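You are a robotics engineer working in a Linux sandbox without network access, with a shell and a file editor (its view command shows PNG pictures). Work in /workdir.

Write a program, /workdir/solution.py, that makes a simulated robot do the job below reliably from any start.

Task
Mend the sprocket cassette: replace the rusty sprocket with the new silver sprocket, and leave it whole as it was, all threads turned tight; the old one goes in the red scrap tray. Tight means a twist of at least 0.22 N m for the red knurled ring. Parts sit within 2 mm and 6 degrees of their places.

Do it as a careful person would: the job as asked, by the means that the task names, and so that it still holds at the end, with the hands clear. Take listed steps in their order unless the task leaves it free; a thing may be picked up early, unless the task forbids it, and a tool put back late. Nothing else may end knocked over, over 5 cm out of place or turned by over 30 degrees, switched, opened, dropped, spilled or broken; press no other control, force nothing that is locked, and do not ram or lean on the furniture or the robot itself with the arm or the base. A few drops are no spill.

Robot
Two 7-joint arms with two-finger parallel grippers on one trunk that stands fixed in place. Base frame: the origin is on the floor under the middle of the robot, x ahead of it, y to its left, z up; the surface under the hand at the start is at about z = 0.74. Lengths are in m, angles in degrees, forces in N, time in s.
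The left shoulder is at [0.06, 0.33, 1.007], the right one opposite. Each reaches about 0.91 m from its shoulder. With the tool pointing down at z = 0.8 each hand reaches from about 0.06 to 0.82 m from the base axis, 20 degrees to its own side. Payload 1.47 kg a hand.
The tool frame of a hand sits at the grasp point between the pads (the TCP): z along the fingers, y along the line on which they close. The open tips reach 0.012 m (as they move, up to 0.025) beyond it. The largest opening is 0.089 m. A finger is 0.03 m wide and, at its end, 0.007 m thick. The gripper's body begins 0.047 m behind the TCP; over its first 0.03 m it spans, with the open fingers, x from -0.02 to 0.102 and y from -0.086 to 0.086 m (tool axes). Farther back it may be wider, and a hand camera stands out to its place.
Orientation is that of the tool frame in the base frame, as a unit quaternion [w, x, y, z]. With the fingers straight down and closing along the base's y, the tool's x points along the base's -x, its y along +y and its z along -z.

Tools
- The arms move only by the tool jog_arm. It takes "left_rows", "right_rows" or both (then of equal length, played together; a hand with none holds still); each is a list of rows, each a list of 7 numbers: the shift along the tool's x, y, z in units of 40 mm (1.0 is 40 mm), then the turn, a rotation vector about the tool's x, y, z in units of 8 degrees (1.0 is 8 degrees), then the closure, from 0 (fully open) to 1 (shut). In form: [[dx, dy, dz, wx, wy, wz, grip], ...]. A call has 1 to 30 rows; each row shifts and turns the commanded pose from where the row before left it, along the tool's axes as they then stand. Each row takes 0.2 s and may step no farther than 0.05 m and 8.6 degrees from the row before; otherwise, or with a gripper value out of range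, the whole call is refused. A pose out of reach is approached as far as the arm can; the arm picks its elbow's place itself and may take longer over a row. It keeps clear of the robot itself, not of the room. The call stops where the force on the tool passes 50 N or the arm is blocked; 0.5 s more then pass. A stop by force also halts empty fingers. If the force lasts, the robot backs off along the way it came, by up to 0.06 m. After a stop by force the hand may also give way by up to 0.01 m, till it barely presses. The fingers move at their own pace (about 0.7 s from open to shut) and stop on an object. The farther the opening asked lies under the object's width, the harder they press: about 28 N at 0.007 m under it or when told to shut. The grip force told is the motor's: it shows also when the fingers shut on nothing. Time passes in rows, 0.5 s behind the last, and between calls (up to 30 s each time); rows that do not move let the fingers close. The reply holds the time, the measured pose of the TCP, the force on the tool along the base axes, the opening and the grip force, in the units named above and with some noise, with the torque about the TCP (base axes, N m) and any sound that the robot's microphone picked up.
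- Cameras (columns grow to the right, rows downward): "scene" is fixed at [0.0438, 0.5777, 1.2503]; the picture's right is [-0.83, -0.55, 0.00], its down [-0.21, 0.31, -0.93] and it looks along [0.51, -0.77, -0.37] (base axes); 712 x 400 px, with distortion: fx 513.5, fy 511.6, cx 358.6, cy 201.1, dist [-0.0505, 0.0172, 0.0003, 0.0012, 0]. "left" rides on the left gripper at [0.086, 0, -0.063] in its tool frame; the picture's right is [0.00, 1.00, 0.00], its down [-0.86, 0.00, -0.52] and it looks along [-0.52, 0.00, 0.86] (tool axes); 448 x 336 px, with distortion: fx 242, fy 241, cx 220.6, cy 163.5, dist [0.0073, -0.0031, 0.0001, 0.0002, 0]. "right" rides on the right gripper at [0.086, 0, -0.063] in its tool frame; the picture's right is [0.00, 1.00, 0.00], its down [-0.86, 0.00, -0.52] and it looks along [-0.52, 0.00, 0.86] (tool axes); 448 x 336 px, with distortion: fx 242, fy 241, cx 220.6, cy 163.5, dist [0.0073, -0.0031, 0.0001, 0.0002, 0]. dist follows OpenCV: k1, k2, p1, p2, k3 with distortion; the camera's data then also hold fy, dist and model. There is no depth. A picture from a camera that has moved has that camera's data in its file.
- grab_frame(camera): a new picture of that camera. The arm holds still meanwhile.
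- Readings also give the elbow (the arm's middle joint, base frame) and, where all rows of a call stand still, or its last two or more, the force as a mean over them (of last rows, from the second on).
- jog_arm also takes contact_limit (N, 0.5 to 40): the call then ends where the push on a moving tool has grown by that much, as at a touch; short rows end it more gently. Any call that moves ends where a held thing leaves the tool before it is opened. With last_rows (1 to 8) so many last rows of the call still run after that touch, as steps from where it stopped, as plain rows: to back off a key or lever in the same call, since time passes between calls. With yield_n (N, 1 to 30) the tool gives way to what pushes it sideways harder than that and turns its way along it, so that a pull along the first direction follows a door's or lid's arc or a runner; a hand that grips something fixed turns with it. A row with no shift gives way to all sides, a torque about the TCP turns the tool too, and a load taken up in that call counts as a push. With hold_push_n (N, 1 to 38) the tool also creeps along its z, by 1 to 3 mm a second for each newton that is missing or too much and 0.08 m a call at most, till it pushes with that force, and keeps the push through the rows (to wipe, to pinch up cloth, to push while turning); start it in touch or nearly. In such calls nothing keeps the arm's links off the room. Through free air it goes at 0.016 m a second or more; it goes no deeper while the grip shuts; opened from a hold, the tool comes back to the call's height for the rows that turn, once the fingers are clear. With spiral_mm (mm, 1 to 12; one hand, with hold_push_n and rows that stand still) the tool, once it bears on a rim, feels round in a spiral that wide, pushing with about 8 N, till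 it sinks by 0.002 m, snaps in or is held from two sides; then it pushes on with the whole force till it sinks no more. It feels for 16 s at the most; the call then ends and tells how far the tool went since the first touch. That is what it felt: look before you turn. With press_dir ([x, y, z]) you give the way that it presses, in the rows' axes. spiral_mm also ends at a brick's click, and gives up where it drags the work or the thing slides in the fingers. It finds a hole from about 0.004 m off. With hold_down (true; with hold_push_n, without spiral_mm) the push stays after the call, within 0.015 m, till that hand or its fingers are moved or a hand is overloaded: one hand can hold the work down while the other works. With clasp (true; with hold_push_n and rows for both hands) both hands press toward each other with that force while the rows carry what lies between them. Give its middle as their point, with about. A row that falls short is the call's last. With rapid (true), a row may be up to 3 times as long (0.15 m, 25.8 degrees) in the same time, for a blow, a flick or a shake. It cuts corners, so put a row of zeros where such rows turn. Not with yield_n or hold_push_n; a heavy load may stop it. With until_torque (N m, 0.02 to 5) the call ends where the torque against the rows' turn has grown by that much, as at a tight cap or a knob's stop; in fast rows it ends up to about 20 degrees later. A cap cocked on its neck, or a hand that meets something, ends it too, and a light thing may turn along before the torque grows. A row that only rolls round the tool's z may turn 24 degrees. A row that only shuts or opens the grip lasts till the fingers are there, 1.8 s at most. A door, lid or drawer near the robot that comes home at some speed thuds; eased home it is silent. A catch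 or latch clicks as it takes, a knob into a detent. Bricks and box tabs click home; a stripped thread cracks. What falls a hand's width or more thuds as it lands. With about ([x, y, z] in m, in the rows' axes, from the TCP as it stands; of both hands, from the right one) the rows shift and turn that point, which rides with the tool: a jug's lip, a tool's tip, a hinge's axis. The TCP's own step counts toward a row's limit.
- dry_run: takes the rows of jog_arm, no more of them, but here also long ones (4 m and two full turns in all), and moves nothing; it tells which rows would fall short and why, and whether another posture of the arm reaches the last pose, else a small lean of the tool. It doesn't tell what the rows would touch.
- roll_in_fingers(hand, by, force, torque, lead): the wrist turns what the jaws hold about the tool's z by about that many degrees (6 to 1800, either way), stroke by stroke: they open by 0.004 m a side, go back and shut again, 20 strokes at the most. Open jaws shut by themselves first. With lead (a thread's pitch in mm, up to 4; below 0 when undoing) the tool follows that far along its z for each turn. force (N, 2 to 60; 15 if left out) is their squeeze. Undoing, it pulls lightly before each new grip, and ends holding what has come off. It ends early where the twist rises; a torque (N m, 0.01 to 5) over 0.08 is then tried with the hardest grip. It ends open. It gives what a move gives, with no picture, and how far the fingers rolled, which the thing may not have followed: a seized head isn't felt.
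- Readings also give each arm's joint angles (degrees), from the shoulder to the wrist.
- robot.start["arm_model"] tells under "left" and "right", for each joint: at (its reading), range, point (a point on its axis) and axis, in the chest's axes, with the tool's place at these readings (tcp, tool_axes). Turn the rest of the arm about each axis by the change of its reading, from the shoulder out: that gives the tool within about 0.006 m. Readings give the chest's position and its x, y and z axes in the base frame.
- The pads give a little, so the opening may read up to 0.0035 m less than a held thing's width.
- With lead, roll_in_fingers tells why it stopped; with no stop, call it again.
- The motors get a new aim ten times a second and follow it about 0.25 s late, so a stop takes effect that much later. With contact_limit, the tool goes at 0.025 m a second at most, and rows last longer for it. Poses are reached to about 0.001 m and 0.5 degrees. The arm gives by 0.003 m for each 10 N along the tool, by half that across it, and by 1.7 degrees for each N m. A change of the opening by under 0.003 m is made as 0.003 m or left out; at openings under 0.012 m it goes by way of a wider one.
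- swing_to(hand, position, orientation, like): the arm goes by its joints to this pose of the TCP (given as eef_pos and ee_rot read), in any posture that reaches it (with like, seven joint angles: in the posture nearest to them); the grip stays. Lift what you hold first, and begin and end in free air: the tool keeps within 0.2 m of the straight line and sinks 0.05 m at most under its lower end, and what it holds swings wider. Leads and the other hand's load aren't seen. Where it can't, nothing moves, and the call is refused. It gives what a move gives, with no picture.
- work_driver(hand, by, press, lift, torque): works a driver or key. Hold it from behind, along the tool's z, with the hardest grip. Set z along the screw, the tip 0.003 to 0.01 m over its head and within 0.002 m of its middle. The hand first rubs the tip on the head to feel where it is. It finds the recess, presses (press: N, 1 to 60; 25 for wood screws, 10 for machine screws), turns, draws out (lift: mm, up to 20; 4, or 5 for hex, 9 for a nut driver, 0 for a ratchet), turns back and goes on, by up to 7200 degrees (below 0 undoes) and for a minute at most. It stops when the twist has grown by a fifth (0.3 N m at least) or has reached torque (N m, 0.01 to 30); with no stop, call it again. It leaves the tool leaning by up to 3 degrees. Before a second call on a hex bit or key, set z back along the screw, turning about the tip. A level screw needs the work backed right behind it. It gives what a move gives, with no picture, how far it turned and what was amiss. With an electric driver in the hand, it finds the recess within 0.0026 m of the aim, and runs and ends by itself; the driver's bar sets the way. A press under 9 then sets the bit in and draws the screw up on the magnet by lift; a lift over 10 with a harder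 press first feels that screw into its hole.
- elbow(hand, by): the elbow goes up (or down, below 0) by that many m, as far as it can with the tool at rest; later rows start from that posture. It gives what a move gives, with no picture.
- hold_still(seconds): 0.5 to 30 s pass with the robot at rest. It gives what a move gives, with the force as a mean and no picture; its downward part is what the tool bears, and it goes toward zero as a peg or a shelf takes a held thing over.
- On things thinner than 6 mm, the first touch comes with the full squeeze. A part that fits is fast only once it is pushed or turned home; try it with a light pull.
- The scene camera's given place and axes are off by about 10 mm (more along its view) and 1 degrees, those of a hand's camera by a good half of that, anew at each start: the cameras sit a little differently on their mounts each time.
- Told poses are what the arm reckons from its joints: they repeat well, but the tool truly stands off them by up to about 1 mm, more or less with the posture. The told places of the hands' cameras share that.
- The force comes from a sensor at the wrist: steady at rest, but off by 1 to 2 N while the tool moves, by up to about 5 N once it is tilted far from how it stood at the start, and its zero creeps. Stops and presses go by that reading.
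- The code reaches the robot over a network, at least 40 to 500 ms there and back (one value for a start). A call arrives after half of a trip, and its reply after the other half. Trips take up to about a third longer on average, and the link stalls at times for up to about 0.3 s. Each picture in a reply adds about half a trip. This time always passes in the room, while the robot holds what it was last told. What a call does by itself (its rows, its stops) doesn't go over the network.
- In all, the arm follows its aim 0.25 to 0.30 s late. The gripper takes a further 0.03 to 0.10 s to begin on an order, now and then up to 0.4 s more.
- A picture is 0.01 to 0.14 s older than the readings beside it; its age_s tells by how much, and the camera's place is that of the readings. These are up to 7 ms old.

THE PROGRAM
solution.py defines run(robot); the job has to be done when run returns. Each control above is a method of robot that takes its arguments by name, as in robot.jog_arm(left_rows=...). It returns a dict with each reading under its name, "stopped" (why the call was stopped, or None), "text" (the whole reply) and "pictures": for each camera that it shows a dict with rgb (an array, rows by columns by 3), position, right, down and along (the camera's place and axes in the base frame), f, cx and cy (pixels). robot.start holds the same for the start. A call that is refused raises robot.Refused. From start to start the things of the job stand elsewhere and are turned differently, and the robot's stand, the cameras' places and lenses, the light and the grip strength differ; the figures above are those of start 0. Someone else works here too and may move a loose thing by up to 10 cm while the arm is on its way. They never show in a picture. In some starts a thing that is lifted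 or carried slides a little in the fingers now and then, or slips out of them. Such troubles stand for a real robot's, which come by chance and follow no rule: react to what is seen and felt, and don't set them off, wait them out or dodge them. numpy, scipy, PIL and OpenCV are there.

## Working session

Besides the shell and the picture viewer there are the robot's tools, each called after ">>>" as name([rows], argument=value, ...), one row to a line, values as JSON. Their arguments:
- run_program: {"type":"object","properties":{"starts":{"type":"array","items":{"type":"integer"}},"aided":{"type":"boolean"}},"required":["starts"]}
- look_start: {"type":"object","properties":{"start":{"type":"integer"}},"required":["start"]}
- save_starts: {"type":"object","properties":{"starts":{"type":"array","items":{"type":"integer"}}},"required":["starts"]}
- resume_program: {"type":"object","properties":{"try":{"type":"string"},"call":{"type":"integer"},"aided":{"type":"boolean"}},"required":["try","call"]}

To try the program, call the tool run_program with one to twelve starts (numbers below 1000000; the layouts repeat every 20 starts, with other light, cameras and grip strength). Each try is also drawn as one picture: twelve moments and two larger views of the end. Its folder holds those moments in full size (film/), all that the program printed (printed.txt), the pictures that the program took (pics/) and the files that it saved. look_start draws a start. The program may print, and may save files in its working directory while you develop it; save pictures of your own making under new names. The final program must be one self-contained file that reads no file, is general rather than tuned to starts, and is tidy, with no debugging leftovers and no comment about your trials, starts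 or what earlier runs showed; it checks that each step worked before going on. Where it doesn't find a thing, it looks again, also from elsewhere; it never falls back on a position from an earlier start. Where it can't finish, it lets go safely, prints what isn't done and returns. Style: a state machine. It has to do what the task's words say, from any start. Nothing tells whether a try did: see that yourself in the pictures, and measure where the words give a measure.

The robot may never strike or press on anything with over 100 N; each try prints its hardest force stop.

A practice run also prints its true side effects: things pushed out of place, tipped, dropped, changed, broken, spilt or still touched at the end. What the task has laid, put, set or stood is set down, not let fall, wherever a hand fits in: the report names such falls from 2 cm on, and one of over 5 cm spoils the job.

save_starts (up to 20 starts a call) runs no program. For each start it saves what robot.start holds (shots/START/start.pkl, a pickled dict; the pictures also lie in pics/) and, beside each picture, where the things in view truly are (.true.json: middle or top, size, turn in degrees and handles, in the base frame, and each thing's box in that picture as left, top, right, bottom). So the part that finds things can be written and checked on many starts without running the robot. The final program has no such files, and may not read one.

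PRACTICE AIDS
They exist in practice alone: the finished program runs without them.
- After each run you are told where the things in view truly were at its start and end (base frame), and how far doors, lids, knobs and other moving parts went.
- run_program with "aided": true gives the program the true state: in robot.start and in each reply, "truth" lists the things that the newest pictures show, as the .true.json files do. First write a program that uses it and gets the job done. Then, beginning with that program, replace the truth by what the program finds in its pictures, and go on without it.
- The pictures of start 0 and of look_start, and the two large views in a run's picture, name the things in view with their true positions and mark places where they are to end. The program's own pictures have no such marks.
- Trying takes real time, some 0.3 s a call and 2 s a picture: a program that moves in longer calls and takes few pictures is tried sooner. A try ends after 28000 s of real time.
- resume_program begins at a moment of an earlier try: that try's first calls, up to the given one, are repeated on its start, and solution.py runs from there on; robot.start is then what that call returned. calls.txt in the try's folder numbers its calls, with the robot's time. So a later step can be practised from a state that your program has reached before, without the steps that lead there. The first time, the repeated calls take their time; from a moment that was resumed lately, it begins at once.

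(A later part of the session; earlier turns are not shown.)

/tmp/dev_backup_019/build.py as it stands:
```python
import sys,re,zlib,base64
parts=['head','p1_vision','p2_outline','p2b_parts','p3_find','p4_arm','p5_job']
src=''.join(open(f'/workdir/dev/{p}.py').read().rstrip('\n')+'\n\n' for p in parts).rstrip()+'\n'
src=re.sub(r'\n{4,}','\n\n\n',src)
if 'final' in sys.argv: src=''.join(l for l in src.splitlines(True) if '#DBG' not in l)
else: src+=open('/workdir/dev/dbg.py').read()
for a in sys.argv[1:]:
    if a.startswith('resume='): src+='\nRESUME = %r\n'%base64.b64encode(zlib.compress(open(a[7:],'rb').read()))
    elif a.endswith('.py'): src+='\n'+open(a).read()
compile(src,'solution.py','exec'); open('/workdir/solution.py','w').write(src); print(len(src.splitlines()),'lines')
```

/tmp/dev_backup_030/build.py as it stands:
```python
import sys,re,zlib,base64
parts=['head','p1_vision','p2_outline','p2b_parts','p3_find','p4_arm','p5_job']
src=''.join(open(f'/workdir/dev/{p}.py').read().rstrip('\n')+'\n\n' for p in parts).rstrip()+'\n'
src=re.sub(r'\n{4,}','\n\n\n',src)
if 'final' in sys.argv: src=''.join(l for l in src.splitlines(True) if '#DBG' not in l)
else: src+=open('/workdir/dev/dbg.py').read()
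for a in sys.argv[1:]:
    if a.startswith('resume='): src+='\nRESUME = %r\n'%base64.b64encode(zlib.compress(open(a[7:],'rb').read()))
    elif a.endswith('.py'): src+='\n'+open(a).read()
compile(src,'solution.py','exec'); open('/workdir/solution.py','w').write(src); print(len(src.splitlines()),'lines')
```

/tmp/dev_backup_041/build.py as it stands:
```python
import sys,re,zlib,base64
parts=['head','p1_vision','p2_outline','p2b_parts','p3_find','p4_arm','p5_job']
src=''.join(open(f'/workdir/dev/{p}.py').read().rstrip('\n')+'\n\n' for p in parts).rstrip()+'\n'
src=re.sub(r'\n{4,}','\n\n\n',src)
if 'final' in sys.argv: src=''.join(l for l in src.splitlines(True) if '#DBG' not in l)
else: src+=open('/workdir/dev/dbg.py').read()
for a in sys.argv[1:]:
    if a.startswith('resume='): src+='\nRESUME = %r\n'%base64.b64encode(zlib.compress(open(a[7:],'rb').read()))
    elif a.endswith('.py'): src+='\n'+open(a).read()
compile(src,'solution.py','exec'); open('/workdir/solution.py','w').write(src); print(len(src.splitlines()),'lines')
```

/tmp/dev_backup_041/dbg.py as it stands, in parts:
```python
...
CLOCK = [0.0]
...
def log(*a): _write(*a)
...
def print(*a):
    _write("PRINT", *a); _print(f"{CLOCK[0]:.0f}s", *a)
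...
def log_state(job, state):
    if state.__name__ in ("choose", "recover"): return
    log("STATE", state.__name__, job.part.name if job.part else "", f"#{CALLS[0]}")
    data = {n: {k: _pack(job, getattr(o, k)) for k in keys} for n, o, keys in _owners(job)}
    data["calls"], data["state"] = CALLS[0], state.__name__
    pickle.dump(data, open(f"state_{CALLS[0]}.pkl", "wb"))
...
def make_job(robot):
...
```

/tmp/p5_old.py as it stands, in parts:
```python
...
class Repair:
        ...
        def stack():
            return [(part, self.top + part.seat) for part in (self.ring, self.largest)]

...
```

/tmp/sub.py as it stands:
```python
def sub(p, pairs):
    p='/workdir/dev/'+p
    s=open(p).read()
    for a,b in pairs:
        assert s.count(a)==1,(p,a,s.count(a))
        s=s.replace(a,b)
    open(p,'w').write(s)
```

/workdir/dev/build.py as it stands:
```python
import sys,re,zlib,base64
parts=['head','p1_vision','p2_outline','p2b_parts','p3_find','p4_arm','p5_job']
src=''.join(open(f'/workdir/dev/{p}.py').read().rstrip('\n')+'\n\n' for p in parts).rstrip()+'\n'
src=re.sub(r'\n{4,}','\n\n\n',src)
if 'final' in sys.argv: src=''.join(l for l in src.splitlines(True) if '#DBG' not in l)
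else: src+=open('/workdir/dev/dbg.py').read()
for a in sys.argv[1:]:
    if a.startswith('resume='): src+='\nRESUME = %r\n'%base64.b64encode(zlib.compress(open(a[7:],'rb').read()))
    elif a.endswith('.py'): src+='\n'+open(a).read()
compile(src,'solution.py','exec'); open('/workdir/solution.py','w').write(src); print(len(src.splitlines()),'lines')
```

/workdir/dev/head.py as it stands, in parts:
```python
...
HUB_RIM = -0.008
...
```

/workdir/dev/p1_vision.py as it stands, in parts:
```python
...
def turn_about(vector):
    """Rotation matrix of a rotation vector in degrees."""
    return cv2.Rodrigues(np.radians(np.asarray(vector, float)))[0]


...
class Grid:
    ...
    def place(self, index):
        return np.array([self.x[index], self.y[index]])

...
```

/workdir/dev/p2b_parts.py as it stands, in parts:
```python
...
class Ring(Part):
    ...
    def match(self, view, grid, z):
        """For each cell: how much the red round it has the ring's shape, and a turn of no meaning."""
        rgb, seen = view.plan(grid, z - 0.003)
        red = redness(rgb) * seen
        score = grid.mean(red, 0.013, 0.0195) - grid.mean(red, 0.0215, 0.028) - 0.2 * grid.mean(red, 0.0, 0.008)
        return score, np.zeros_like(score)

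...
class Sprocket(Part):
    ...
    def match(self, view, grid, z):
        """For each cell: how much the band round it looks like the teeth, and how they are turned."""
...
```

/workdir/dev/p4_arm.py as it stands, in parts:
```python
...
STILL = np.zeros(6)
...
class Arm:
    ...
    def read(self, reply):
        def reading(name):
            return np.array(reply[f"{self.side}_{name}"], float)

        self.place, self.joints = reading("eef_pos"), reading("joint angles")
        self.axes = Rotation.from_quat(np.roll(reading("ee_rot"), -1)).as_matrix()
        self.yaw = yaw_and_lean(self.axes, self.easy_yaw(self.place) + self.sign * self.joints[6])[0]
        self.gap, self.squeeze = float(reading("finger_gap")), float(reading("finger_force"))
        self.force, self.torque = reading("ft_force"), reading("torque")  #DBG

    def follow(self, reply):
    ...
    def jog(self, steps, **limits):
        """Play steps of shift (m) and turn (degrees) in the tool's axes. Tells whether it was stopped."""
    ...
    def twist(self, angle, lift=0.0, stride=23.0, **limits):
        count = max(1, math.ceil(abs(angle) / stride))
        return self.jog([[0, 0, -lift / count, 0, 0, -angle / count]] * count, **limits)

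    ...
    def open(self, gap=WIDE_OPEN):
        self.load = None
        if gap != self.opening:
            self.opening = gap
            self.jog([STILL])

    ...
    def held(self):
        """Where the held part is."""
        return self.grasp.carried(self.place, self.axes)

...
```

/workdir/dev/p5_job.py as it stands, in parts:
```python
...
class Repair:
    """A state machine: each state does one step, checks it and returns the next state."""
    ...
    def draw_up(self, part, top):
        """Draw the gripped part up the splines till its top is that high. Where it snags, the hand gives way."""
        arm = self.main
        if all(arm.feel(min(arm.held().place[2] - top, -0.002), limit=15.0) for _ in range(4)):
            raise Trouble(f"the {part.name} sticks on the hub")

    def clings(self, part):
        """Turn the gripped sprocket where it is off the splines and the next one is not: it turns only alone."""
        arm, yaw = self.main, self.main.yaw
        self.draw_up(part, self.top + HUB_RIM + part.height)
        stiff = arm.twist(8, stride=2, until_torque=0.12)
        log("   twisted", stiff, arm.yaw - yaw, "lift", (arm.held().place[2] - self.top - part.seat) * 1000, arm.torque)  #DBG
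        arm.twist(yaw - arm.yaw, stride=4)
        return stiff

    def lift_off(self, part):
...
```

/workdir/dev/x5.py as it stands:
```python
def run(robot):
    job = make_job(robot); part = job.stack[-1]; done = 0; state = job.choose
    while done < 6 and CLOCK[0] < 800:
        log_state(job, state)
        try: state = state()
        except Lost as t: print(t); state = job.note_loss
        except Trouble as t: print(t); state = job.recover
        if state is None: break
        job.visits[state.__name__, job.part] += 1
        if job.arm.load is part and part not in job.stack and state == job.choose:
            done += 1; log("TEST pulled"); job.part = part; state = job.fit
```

```bash
cd /workdir; python3 - <<'E'
import re,glob,numpy as np
for r in sorted(glob.glob('runs/018*')+glob.glob('runs/021*')+glob.glob('runs/038*')+glob.glob('runs/014*')):
    L=open(r+'/log.txt').read().split('\n')
    rows=[]
    for l in L:
        m=re.match(r'\s*([\d.]+)\s+\. ([lr]) #(\d+) (\S+) \[([-\d. ]+)\].* F \[([-\d. ]+)\].* gap ([\d.]+) ([\d.]+)',l)
        if m: rows.append((float(m[1]),m[4],np.array(m[5].split(),float),np.array(m[6].split(),float),float(m[7]),float(m[8])))
        elif 'STATE' in l: rows.append(l)
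    d=[b[0]-a[0] for a,b in zip(rows,rows[1:]) if not isinstance(a,str) and not isinstance(b,str) and b[1]=='2' and b[0]-a[0]<2]
    out=[]
    for name in ('black','gold','rusty'):
        i=next((i for i,x in enumerate(rows) if isinstance(x,str) and f'pull {name}' in x),None)
        if i is None: continue
        j=next((j for j in range(i+1,len(rows)) if not isinstance(rows[j],str) and rows[j][5]>15),None)
        if j is None: continue
        try: out.append(f"{name[0]} z{rows[j][2][2]:.1f} gap{rows[j][4]:.1f} sq{rows[j][5]:.0f} dF{rows[j+1][3][2]-rows[j-2][3][2]:+.1f}")
        except Exception: pass
    s=int(r.split('start')[1])
    print(r[5:],'CLING' if s in (21,100,116,117,126) else '     ',f'{np.median(d):.2f}',' | '.join(out))
E
```

```text
014_start0       1.10 b z904.9 gap51.5 sq28 dF-0.2 | g z899.6 gap54.9 sq28 dF-0.3 | r z894.5 gap58.8 sq28 dF-0.5
014_start1       1.30 b z904.3 gap51.5 sq28 dF-0.2 | g z898.8 gap54.7 sq28 dF-0.4 | r z893.4 gap58.7 sq28 dF-0.6
014_start10       1.30 
014_start16       1.10 b z905.0 gap51.4 sq28 dF-0.2 | g z900.1 gap54.9 sq28 dF-0.3 | r z894.9 gap58.8 sq28 dF-0.4
014_start2       1.00 b z906.0 gap52.0 sq28 dF-0.3 | g z899.9 gap54.7 sq28 dF-0.4 | r z893.6 gap58.8 sq28 dF-0.3
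014_start3       1.30 b z904.9 gap51.5 sq28 dF+0.2 | g z899.9 gap54.7 sq28 dF-0.3 | r z894.2 gap58.9 sq28 dF+0.0
014_start4       1.20 
014_start5       1.20 b z905.1 gap51.7 sq28 dF+0.0 | g z899.6 gap54.7 sq28 dF-0.6 | r z894.4 gap58.8 sq28 dF-0.4
014_start6       1.00 b z905.5 gap51.9 sq28 dF-0.3 | g z899.9 gap54.9 sq27 dF-0.2 | r z894.5 gap58.8 sq28 dF-0.4
014_start7       1.00 b z904.6 gap51.6 sq28 dF-0.2 | g z899.4 gap54.8 sq28 dF-0.1 | r z893.9 gap58.9 sq28 dF-0.7
014_start8       1.10 b z905.0 gap51.4 sq28 dF-0.1 | g z899.4 gap54.8 sq28 dF-0.3 | r z894.4 gap58.8 sq28 dF-0.4
014_start9       1.20 b z905.1 gap51.5 sq28 dF-0.3 | g z899.3 gap54.7 sq28 dF-0.2 | r z894.2 gap58.7 sq28 dF-0.4
018_start21 CLING 1.15 b z904.4 gap51.4 sq24 dF-1.2
018_start28       1.00 b z904.3 gap51.6 sq28 dF-0.3 | g z898.7 gap54.8 sq28 dF-0.5 | r z893.8 gap58.9 sq28 dF-0.2
018_start31       1.30 b z906.1 gap51.6 sq28 dF-0.5 | g z900.6 gap54.8 sq28 dF-0.5 | r z895.5 gap58.9 sq28 dF-0.1
018_start32       1.10 b z904.8 gap51.6 sq28 dF-0.5 | g z899.5 gap54.8 sq28 dF-0.5 | r z894.4 gap58.8 sq28 dF-0.3
018_start33       1.20 b z905.2 gap52.0 sq28 dF-0.4 | g z899.5 gap54.8 sq28 dF+0.0 | r z894.2 gap58.8 sq28 dF-0.2
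018_start34       1.20 b z904.2 gap51.5 sq28 dF+0.2 | g z898.9 gap54.7 sq28 dF+0.0 | r z893.8 gap58.9 sq27 dF+0.1
018_start35       1.40 b z904.8 gap51.7 sq28 dF+0.1 | g z899.0 gap54.7 sq28 dF-0.6 | r z893.4 gap58.8 sq28 dF-0.1
018_start37       1.15 b z905.3 gap51.7 sq28 dF-0.3 | g z899.5 gap54.8 sq28 dF+0.1 | r z894.1 gap58.7 sq28 dF-0.5
018_start38       1.20 b z905.0 gap52.0 sq28 dF+0.0 | g z899.3 gap54.8 sq28 dF-0.1 | r z893.2 gap58.8 sq28 dF-0.1
018_start39       1.10 b z905.5 gap51.5 sq28 dF-0.1 | g z900.2 gap55.3 sq28 dF-0.5 | r z895.3 gap58.7 sq28 dF-0.2
021_start100 CLING 1.05 b z906.0 gap52.0 sq27 dF-0.5 | g z900.5 gap55.2 sq28 dF-0.6
021_start101       1.10 b z905.8 gap52.1 sq28 dF-0.1 | g z900.8 gap55.3 sq28 dF+0.0 | r z895.3 gap58.7 sq28 dF-0.6
021_start103       1.10 b z906.3 gap52.0 sq28 dF-0.2 | g z899.9 gap54.7 sq27 dF-0.3 | r z895.5 gap58.8 sq28 dF-0.4
021_start105       1.00 b z905.1 gap52.1 sq28 dF+0.1 | g z899.5 gap55.1 sq28 dF-0.1 | r z894.9 gap58.7 sq28 dF-0.2
021_start107       1.20 b z905.4 gap51.5 sq28 dF-0.1 | g z899.9 gap54.7 sq28 dF-0.6 | r z895.1 gap58.9 sq28 dF-0.3
021_start109       1.40 b z905.5 gap51.9 sq28 dF-0.1 | g z900.0 gap54.8 sq28 dF-0.5 | r z895.1 gap58.7 sq28 dF-0.2
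021_start113       1.00 b z904.2 gap51.8 sq28 dF-0.8 | g z898.8 gap54.7 sq28 dF-0.2 | r z894.3 gap58.9 sq28 dF+0.3
021_start115       1.10 b z906.2 gap52.1 sq25 dF-0.5 | g z899.8 gap54.8 sq25 dF-0.3 | r z894.8 gap58.9 sq25 dF+0.0
021_start116 CLING 1.20 b z905.5 gap51.9 sq28 dF-0.3 | g z899.5 gap54.8 sq28 dF-1.1 | r z894.5 gap58.7 sq28 dF-0.5
021_start117 CLING 1.20 b z905.3 gap52.0 sq27 dF-0.1 | g z899.8 gap54.9 sq27 dF-0.6 | r z894.4 gap58.8 sq27 dF-0.3
021_start118       1.10 b z905.3 gap52.1 sq28 dF-0.2 | g z899.7 gap55.2 sq28 dF-0.2 | r z894.8 gap58.9 sq28 dF-0.5
021_start119       1.10 b z905.5 gap52.0 sq27 dF+0.0 | g z899.8 gap54.8 sq27 dF-0.2 | r z895.0 gap58.8 sq28 dF-0.6
038_start121       1.10 b z904.5 gap51.5 sq29 dF-0.4 | g z899.6 gap54.7 sq28 dF-0.2 | r z894.4 gap58.9 sq28 dF-0.2
038_start122       1.10 b z905.5 gap52.2 sq27 dF-0.8 | g z899.4 gap55.3 sq29 dF-0.3 | r z894.4 gap58.8 sq28 dF-0.4
038_start124       1.10 b z906.1 gap51.6 sq28 dF+0.2 | g z900.4 gap54.8 sq28 dF-0.2 | r z895.1 gap58.8 sq28 dF-0.4
038_start126 CLING 1.00 b z904.0 gap51.6 sq28 dF-0.8 | g z899.0 gap54.9 sq28 dF-0.8
038_start128       1.10 b z904.7 gap51.5 sq28 dF-0.1 | g z898.9 gap54.7 sq28 dF-0.4 | r z893.5 gap58.9 sq28 dF-0.1
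038_start130       1.20 b z904.7 gap52.0 sq28 dF-0.3 | g z898.0 gap54.8 sq28 dF-0.4 | r z893.4 gap58.8 sq28 dF-0.7
038_start131       1.10 b z905.5 gap51.7 sq28 dF-0.6 | g z899.3 gap54.8 sq28 dF+0.0 | r z894.4 gap58.7 sq27 dF-0.4
038_start132       1.00 b z905.3 gap51.6 sq28 dF-0.3 | g z899.4 gap54.8 sq28 dF-0.5 | r z894.3 gap58.9 sq28 dF+0.2
038_start134       1.10 b z904.6 gap51.4 sq28 dF-0.4 | g z899.2 gap54.9 sq28 dF-0.1 | r z893.8 gap58.8 sq28 dF-0.3
038_start140       1.20 b z905.5 gap52.1 sq28 dF-0.8 | g z899.7 gap54.8 sq28 dF-0.5 | r z894.0 gap58.7 sq28 dF-0.4
038_start143       1.20 b z905.0 gap51.6 sq28 dF-0.6 | g z899.6 gap54.7 sq28 dF-0.4 | r z893.9 gap58.8 sq28 dF-0.3
038_start149       1.30 b z905.0 gap51.5 sq27 dF-0.2 | g z899.6 gap54.7 sq27 dF-0.5 | r z894.4 gap58.9 sq28 dF-0.1
```

```bash
cd /workdir; grep -m3 'STATE pull' runs/038_start122/log.txt; cat > dev/x6.py <<'E'
KINDS = ["wait", "tw6", "rockx", "tw12", "rocky", "shake"]
TURN = [0]
def _clings(self, part):
    arm, yaw = self.main, self.main.yaw
    self.draw_up(part, self.top + HUB_RIM + part.height)
    def test():
        y = arm.yaw
        stiff = arm.twist(8, stride=2, until_torque=0.12); t = arm.yaw - y
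        arm.twist(y - arm.yaw, stride=4)
        return stiff
    if not test(): log("TEST free at once"); return False
    for k in range(6):
        kind = KINDS[TURN[0] % len(KINDS)]; TURN[0] += 1; T = []
        if kind == "wait": arm.jog([STILL] * 15)
        if kind[:2] == "tw":
            a = int(kind[2:])
            for angle in (a, -2 * a, a): arm.twist(angle, stride=3); T.append(arm.torque[2])
        if kind[:4] == "rock":
            ax = np.array([1.0, 0, 0]) if kind[4] == "x" else np.array([0, 1.0, 0]); c = arm.grasp.place
            for angle in (8, -16, 8):
                n = int(abs(angle) / 4); w = ax * angle / n
                arm.jog([np.r_[c - turn_about(w) @ c, w]] * n); T.append(np.linalg.norm(arm.torque[:2])); T.append(np.linalg.norm(arm.force))
        if kind == "shake":
            arm.jog([[0, 0, 0.004 * s, 0, 0, 0] for s in (1, 1, -1, -1) * 3] + [STILL]); T.append(arm.force[2])
        stiff = test()
        r = self.robot.grab_frame(camera=arm.side); d = {x["name"]: x for x in r["truth"]}
        log("TEST", kind, "STILL" if stiff else "parted", T, " ".join(f'{n[:1]} {d[n]["centre"][2]} {d[n].get("yaw")} t{d[n].get("tilt")}' for n in (part.name, self.stack[-2].name) if n in d))
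        if not stiff: return False
    return True
Repair.clings = _clings
def run(robot):
    job = make_job(robot); part = job.stack[-1]; done = 0; state = job.choose
    while CLOCK[0] < 1200:
        log_state(job, state)
        try: state = state()
        except Lost as t: print(t); state = job.note_loss
        except Trouble as t: print(t); state = job.recover
        if state is None: break
        job.visits[state.__name__, job.part] = 1
        if job.arm.load is part and part not in job.stack and state == job.choose:
            job.part = part; state = job.fit
        if part not in job.stack and state == job.lay_down: break
E
python3 dev/build.py resume=runs/021_start100/state_116.pkl dev/x6.py
```

```text
 162.2 STATE pull black sprocket #95
 189.7 STATE pull gold sprocket #114
 218.5 STATE pull rusty sprocket #133
1819 lines
```

>>> resume_program(try="021_start100", call=116, aided=true)

```text
start 100: the program ran to its end; ended at 1213 s after 794 calls; force stops 0; side effects: cassette middle is still touched; picture: runs/044_start100/film.png
truly, at the start (base frame, m): new silver sprocket middle [0.504, 0.053, 0.766], turned -73.0 degrees; gold sprocket middle [0.53, -0.07, 0.879], turned -90.0 degrees; black sprocket middle [0.53, -0.07, 0.884], turned -90.0 degrees; red knurled ring middle [0.53, -0.07, 0.888], turned -90.0 degrees; rusty sprocket middle [0.53, -0.07, 0.874], turned -90.0 degrees; scrap tray top [0.445, -0.216, 0.744], turned -64.0 degrees; red scrap tray middle [0.445, -0.216, 0.752], turned -64.0 degrees
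truly, at the end (base frame, m): new silver sprocket middle [0.504, 0.053, 0.766], turned -73.0 degrees; gold sprocket middle [0.53, -0.07, 0.921], turned -92.0 degrees; black sprocket middle [0.358, -0.09, 0.742], turned -89.0 degrees; red knurled ring middle [0.394, -0.006, 0.746], turned 179.0 degrees; rusty sprocket middle [0.53, -0.07, 0.874], turned -90.0 degrees; scrap tray top [0.445, -0.216, 0.744], turned -64.0 degrees; red scrap tray middle [0.445, -0.216, 0.752], turned -64.0 degrees; sprocket board middle [0.518, 0.137, 0.754], turned -73.0 degrees; cassette leaflet middle [0.818, 0.003, 0.873], turned -88.0 degrees; red peg cap middle [0.505, 0.37, 0.763], turned -90.0 degrees; red peg cap middle [0.505, 0.318, 0.763], turned -90.0 degrees; brass striker ring middle [0.551, 0.318, 0.763], turned -90.0 degrees; brass striker ring middle [0.551, 0.37, 0.763], turned -90.0 degrees
376s the rusty sprocket has come off with the gold sprocket
603s the rusty sprocket has come off with the gold sprocket
680s the rusty sprocket clings to the gold sprocket
1125s the rusty sprocket has come off with the gold sprocket
```

```bash
cd /workdir; grep 'TEST\|PRINT' runs/044_start100/log.txt | cut -c1-150
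```

```text
 198.5 TEST free at once
 234.4 TEST wait STILL [] g 0.889 -91.0 t0 r 0.884 -91.0 t0
 240.8 TEST tw6 parted [-0.68 0. 0.] g 0.89 -93.0 t0 r 0.874 -91.0 t0
 281.0 TEST rockx STILL [0.1334 3.24 0.1868 2.40 0.0412 1.32] g 0.89 -91.0 t0 r 0.885 -91.0 t0
 289.1 TEST tw12 parted [0. -0.01 0.01] g 0.89 -95.0 t0 r 0.874 -89.0 t0
 322.6 TEST free at once
 360.1 TEST rocky STILL [0.0671 3.47 0.2729 3.93 0.1315 0.9] g 0.89 -91.0 t0 r 0.885 -91.0 t0
 366.0 TEST shake parted [-5.80] g 0.889 -91.0 t0 r 0.884 -91.0 t0
 376.0 PRINT the rusty sprocket has come off with the gold sprocket
 391.5 TEST free at once
 427.4 TEST wait STILL [] g 0.889 -91.0 t0 r 0.882 -91.0 t5
 433.7 TEST tw6 parted [0.01 0.01 0.] g 0.889 -91.0 t0 r 0.874 -90.0 t0
 469.4 TEST rockx STILL [0.1746 4.75 0.1709 2.87 0.07 1.79] g 0.888 -91.0 t0 r 0.883 -91.0 t0
 477.3 TEST tw12 parted [-0.34 0. 0.01] g 0.89 -100.0 t0 r 0.874 -91.0 t0
 518.5 TEST rocky STILL [0.064 3.48 0.1726 2.47 0.1005 1.34] g 0.889 -91.0 t1 r 0.884 -91.0 t1
 523.9 TEST shake STILL [-4.40] g 0.889 -91.0 t1 r 0.884 -91.0 t1
 529.8 TEST wait STILL [] g 0.889 -91.0 t1 r 0.884 -91.0 t1
 536.1 TEST tw6 parted [0.02 0.02 0.01] g 0.889 -93.0 t1 r 0.874 -89.0 t0
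 574.4 TEST rockx STILL [0.1931 3.54 0.103 2.82 0.0412 2.14] g 0.89 -91.0 t0 r 0.885 -91.0 t0
 581.4 TEST tw12 STILL [-0.45 0.46 -0.23] g 0.889 -91.0 t0 r 0.884 -91.0 t0
 588.7 TEST rocky STILL [0.0361 3.14 0.1628 2.62 0.1221 0.728] g 0.889 -91.0 t0 r 0.885 -91.0 t0
 594.6 TEST shake parted [-6.50] g 0.89 -91.0 t1 r 0.885 -91.0 t0
 602.8 PRINT the rusty sprocket has come off with the gold sprocket
 623.5 TEST wait STILL [] g 0.888 -91.0 t0 r 0.883 -91.0 t0
 630.7 TEST tw6 STILL [-0.67 0.63 -0.13] g 0.888 -91.0 t0 r 0.883 -91.0 t0
 637.2 TEST rockx STILL [0.1649 4.31 0.1803 3.98 0.0583 3.38] g 0.887 -91.0 t1 r 0.882 -91.0 t1
 645.2 TEST tw12 STILL [-0.51 0.45 -0.18] g 0.887 -91.0 t0 r 0.882 -91.0 t0
 651.6 TEST rocky STILL [0.06 0.9695 0.272 3.11 0.1208 3.29] g 0.887 -91.0 t1 r 0.882 -91.0 t1
 657.9 TEST shake STILL [-4.20] g 0.886 -91.0 t0 r 0.882 -91.0 t0
 679.5 PRINT the rusty sprocket clings to the gold sprocket
 701.4 TEST wait STILL [] g 0.89 -91.0 t0 r 0.885 -91.0 t0
 707.7 TEST tw6 parted [-0.04 0.03 0.03] g 0.89 -92.0 t0 r 0.874 -90.0 t0
 741.2 TEST free at once
 777.2 TEST rockx parted [0.197 1.46 0.05 0.6403 0.0781 0.6403] g 0.889 -90.0 t0 r 0.874 -90.0 t0
 814.8 TEST tw12 parted [0.03 0.03 0.03] g 0.89 -93.0 t0 r 0.874 -89.0 t0
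 853.6 TEST rocky parted [0.051 4.00 0.1342 1.03 0.06 0.5477] g 0.889 -91.0 t1 r 0.874 -90.0 t0
 884.3 TEST free at once
 919.6 TEST shake STILL [-0.7] g 0.888 -91.0 t0 r 0.884 -91.0 t0
 925.6 TEST wait STILL [] g 0.889 -91.0 t0 r 0.884 -91.0 t0
 932.0 TEST tw6 parted [0.03 0.03 0.03] g 0.889 -92.0 t0 r 0.874 -89.0 t0
 970.6 TEST rockx STILL [0.1789 2.20 0.1487 1.88 0.07 1.17] g 0.889 -91.0 t0 r 0.884 -91.0 t0
 978.5 TEST tw12 parted [0.04 0.04 0.04] g 0.89 -95.0 t1 r 0.874 -90.0 t0
1016.6 TEST rocky STILL [0.0922 2.48 0.1345 1.16 0.051 0.9487] g 0.889 -91.0 t0 r 0.884 -91.0 t0
1022.0 TEST shake STILL [-2.40] g 0.889 -91.0 t0 r 0.884 -91.0 t0
1028.1 TEST wait STILL [] g 0.889 -91.0 t0 r 0.884 -91.0 t0
1033.6 TEST tw6 STILL [-0.7 0.77 -0.23] g 0.889 -91.0 t1 r 0.884 -91.0 t0
1039.2 TEST rockx STILL [0.1513 2.34 0.153 2.65 0.051 1.57] g 0.889 -91.0 t1 r 0.884 -91.0 t0
1047.2 TEST tw12 parted [0.03 0.03 0.03] g 0.889 -92.0 t0 r 0.874 -89.0 t0
1084.8 TEST rocky STILL [0.0806 3.19 0.1523 1.57 0.102 1.18] g 0.889 -91.0 t0 r 0.884 -91.0 t0
1090.3 TEST shake STILL [-0.5] g 0.889 -91.0 t0 r 0.884 -91.0 t0
1096.5 TEST wait parted [] g 0.889 -91.0 t1 r 0.884 -91.0 t1
1125.1 PRINT the rusty sprocket has come off with the gold sprocket
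1141.0 TEST free at once
1171.8 TEST free at once
1209.9 TEST tw6 parted [0.04 0.04 0.03] g 0.889 -92.0 t0 r 0.874 -90.0 t0
```

```bash
cd /workdir; python3 - <<'E'
exec(open('/tmp/sub.py').read())
sub('p4_arm.py',[('''        self.force, self.torque = reading("ft_force"), reading("torque")  #DBG
''','''        self.torque = reading("torque")
        self.force = reading("ft_force")  #DBG
''')])
sub('p5_job.py',[('''        """Turn the gripped sprocket where it is off the splines and the next one is not: it turns only alone."""
        arm, yaw = self.main, self.main.yaw
        self.draw_up(part, self.top + HUB_RIM + part.height)
        stiff = arm.twist(8, stride=2, until_torque=0.12)
        log("   twisted", stiff, arm.yaw - yaw, "lift", (arm.held().place[2] - self.top - part.seat) * 1000, arm.torque)  #DBG
        arm.twist(yaw - arm.yaw, stride=4)
        return stiff
''','''        """Twist the gripped sprocket where it is off the splines and the next one is not, which parts the two.

        Tells whether they cling together all the same: the wrist then feels the splines.
        """
        arm = self.main
        self.draw_up(part, self.top + HUB_RIM + part.height)
        yaw, slack = arm.yaw, arm.torque[2]
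        for angle in (6, -6, 7, -7):
            arm.twist(yaw + angle - arm.yaw, stride=3.2)
            stiff = abs(arm.torque[2] - slack) > 0.08
            log("   twisted", stiff, arm.yaw - yaw, "lift", (arm.held().place[2] - self.top - part.seat) * 1000, arm.torque[2] - slack)  #DBG
            if not stiff:
                break
        arm.twist(yaw - arm.yaw, stride=4)
        return stiff
''')])
E
sed -i 's/done < 6 and CLOCK\[0\] < 800/done < 14 and CLOCK[0] < 900/' dev/x5.py; python3 dev/build.py resume=runs/021_start100/state_116.pkl dev/x5.py
```

```text
1797 lines
```

>>> resume_program(try="021_start100", call=116, aided=true)

```text
start 100: the program ran to its end; ended at 726 s after 409 calls; force stops 0; side effects: cassette middle is still touched; picture: runs/045_start100/film.png
truly, at the start (base frame, m): new silver sprocket middle [0.504, 0.053, 0.766], turned -73.0 degrees; gold sprocket middle [0.53, -0.07, 0.879], turned -90.0 degrees; black sprocket middle [0.53, -0.07, 0.884], turned -90.0 degrees; red knurled ring middle [0.53, -0.07, 0.888], turned -90.0 degrees; rusty sprocket middle [0.53, -0.07, 0.874], turned -90.0 degrees; scrap tray top [0.445, -0.216, 0.744], turned -64.0 degrees; red scrap tray middle [0.445, -0.216, 0.752], turned -64.0 degrees
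truly, at the end (base frame, m): new silver sprocket middle [0.504, 0.053, 0.766], turned -73.0 degrees; gold sprocket middle [0.529, -0.069, 0.921], turned -91.0 degrees; black sprocket middle [0.358, -0.09, 0.742], turned -89.0 degrees; red knurled ring middle [0.394, -0.006, 0.746], turned 179.0 degrees; rusty sprocket middle [0.53, -0.07, 0.874], turned -90.0 degrees; scrap tray top [0.445, -0.216, 0.744], turned -64.0 degrees; red scrap tray middle [0.445, -0.216, 0.752], turned -64.0 degrees; sprocket board middle [0.518, 0.137, 0.754], turned -73.0 degrees; cassette leaflet middle [0.818, 0.003, 0.873], turned -88.0 degrees; red peg cap middle [0.505, 0.37, 0.763], turned -90.0 degrees; red peg cap middle [0.505, 0.318, 0.763], turned -90.0 degrees; brass striker ring middle [0.551, 0.318, 0.763], turned -90.0 degrees; brass striker ring middle [0.551, 0.37, 0.763], turned -90.0 degrees
237s the rusty sprocket clings to the gold sprocket
403s the rusty sprocket clings to the gold sprocket
497s the rusty sprocket clings to the gold sprocket
```

```bash
cd /workdir; grep 'TEST\|twisted\|PRINT' runs/045_start100/log.txt | awk '/twisted/{printf "%s ",$NF; next} {print}' | cut -c1-150; python3 dev/build.py resume=runs/038_start126/state_96.pkl dev/x5.py
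```

```text
-0.02  201.0 TEST pulled
-0.71 0.7 -0.75 0.69  236.7 PRINT the rusty sprocket clings to the gold sprocket
0.  255.8 TEST pulled
0.01  289.7 TEST pulled
-0.73 0.  323.6 TEST pulled
0.  356.4 TEST pulled
-0.74 0.73 -0.61 0.75  402.8 PRINT the rusty sprocket clings to the gold sprocket
-0.75 0.  423.6 TEST pulled
-0.75 0.01  458.9 TEST pulled
-0.7 0.61 -0.73 0.71  496.9 PRINT the rusty sprocket clings to the gold sprocket
0.01  517.4 TEST pulled
-0.73 0.  553.2 TEST pulled
0.  586.3 TEST pulled
-0.71 0.01  619.8 TEST pulled
-0.03  652.7 TEST pulled
-0.72 0.01  687.6 TEST pulled
-0.73 0.65 0.  726.0 TEST pulled
1797 lines
```

>>> resume_program(try="038_start126", call=96, aided=true)

```text
start 126: the program ran to its end; ended at 694 s after 442 calls; force stops 0; side effects: cassette small is still touched; picture: runs/046_start126/film.png
truly, at the start (base frame, m): new silver sprocket middle [0.472, 0.051, 0.766], turned -60.0 degrees; gold sprocket middle [0.53, -0.07, 0.879], turned -90.0 degrees; black sprocket middle [0.53, -0.07, 0.884], turned -90.0 degrees; red knurled ring middle [0.53, -0.07, 0.888], turned -90.0 degrees; rusty sprocket middle [0.53, -0.07, 0.874], turned -90.0 degrees; scrap tray top [0.537, -0.231, 0.744], turned -100.0 degrees; red scrap tray middle [0.537, -0.231, 0.752], turned -100.0 degrees; sprocket board middle [0.466, 0.136, 0.754], turned -60.0 degrees
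truly, at the end (base frame, m): new silver sprocket middle [0.472, 0.051, 0.766], turned -60.0 degrees; gold sprocket middle [0.53, -0.07, 0.879], turned -90.0 degrees; black sprocket middle [0.53, -0.07, 0.921], turned -90.0 degrees; red knurled ring middle [0.393, -0.131, 0.746], turned -180.0 degrees; rusty sprocket middle [0.53, -0.07, 0.874], turned -90.0 degrees; scrap tray top [0.537, -0.231, 0.744], turned -100.0 degrees; red scrap tray middle [0.537, -0.231, 0.752], turned -100.0 degrees; sprocket board middle [0.466, 0.136, 0.754], turned -60.0 degrees; cassette leaflet middle [0.832, -0.096, 0.873], turned -75.0 degrees; red peg cap middle [0.505, 0.37, 0.763], turned -90.0 degrees; red peg cap middle [0.505, 0.318, 0.763], turned -90.0 degrees; brass striker ring middle [0.551, 0.318, 0.763], turned -90.0 degrees; brass striker ring middle [0.551, 0.37, 0.763], turned -90.0 degrees
235s the gold sprocket clings to the black sprocket
258s the gold sprocket clings to the black sprocket
372s the gold sprocket clings to the black sprocket
497s the gold sprocket clings to the black sprocket
581s the gold sprocket clings to the black sprocket
```

```bash
cd /workdir; grep 'TEST\|twisted\|PRINT' runs/046_start126/log.txt | awk '/twisted/{printf "%s ",$NF; next} {print}' | cut -c1-150
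```

```text
0.  168.6 TEST pulled
0.  200.3 TEST pulled
-0.67 0.61 -0.58 0.65  234.8 PRINT the gold sprocket clings to the black sprocket
-0.66 0.64 -0.67 0.68  257.7 PRINT the gold sprocket clings to the black sprocket
0.01  276.5 TEST pulled
0.  306.3 TEST pulled
-0.01  337.3 TEST pulled
-0.68 0.53 -0.68 0.65  371.5 PRINT the gold sprocket clings to the black sprocket
-0.69 0.55 -0.51 0.  394.7 TEST pulled
-0.65 0.56 -0.64 0.01  429.7 TEST pulled
-0.68 0.  462.8 TEST pulled
-0.7 0.62 -0.68 0.61  496.6 PRINT the gold sprocket clings to the black sprocket
-0.71 0.  517.8 TEST pulled
0.  547.6 TEST pulled
-0.68 0.54 -0.66 0.63  580.8 PRINT the gold sprocket clings to the black sprocket
-0.01  598.6 TEST pulled
-0.68 0.01  632.4 TEST pulled
0.  663.2 TEST pulled
0.  693.8 TEST pulled
```

```bash
cd /workdir; python3 dev/build.py dev/x4.py
```

```text
1809 lines
```

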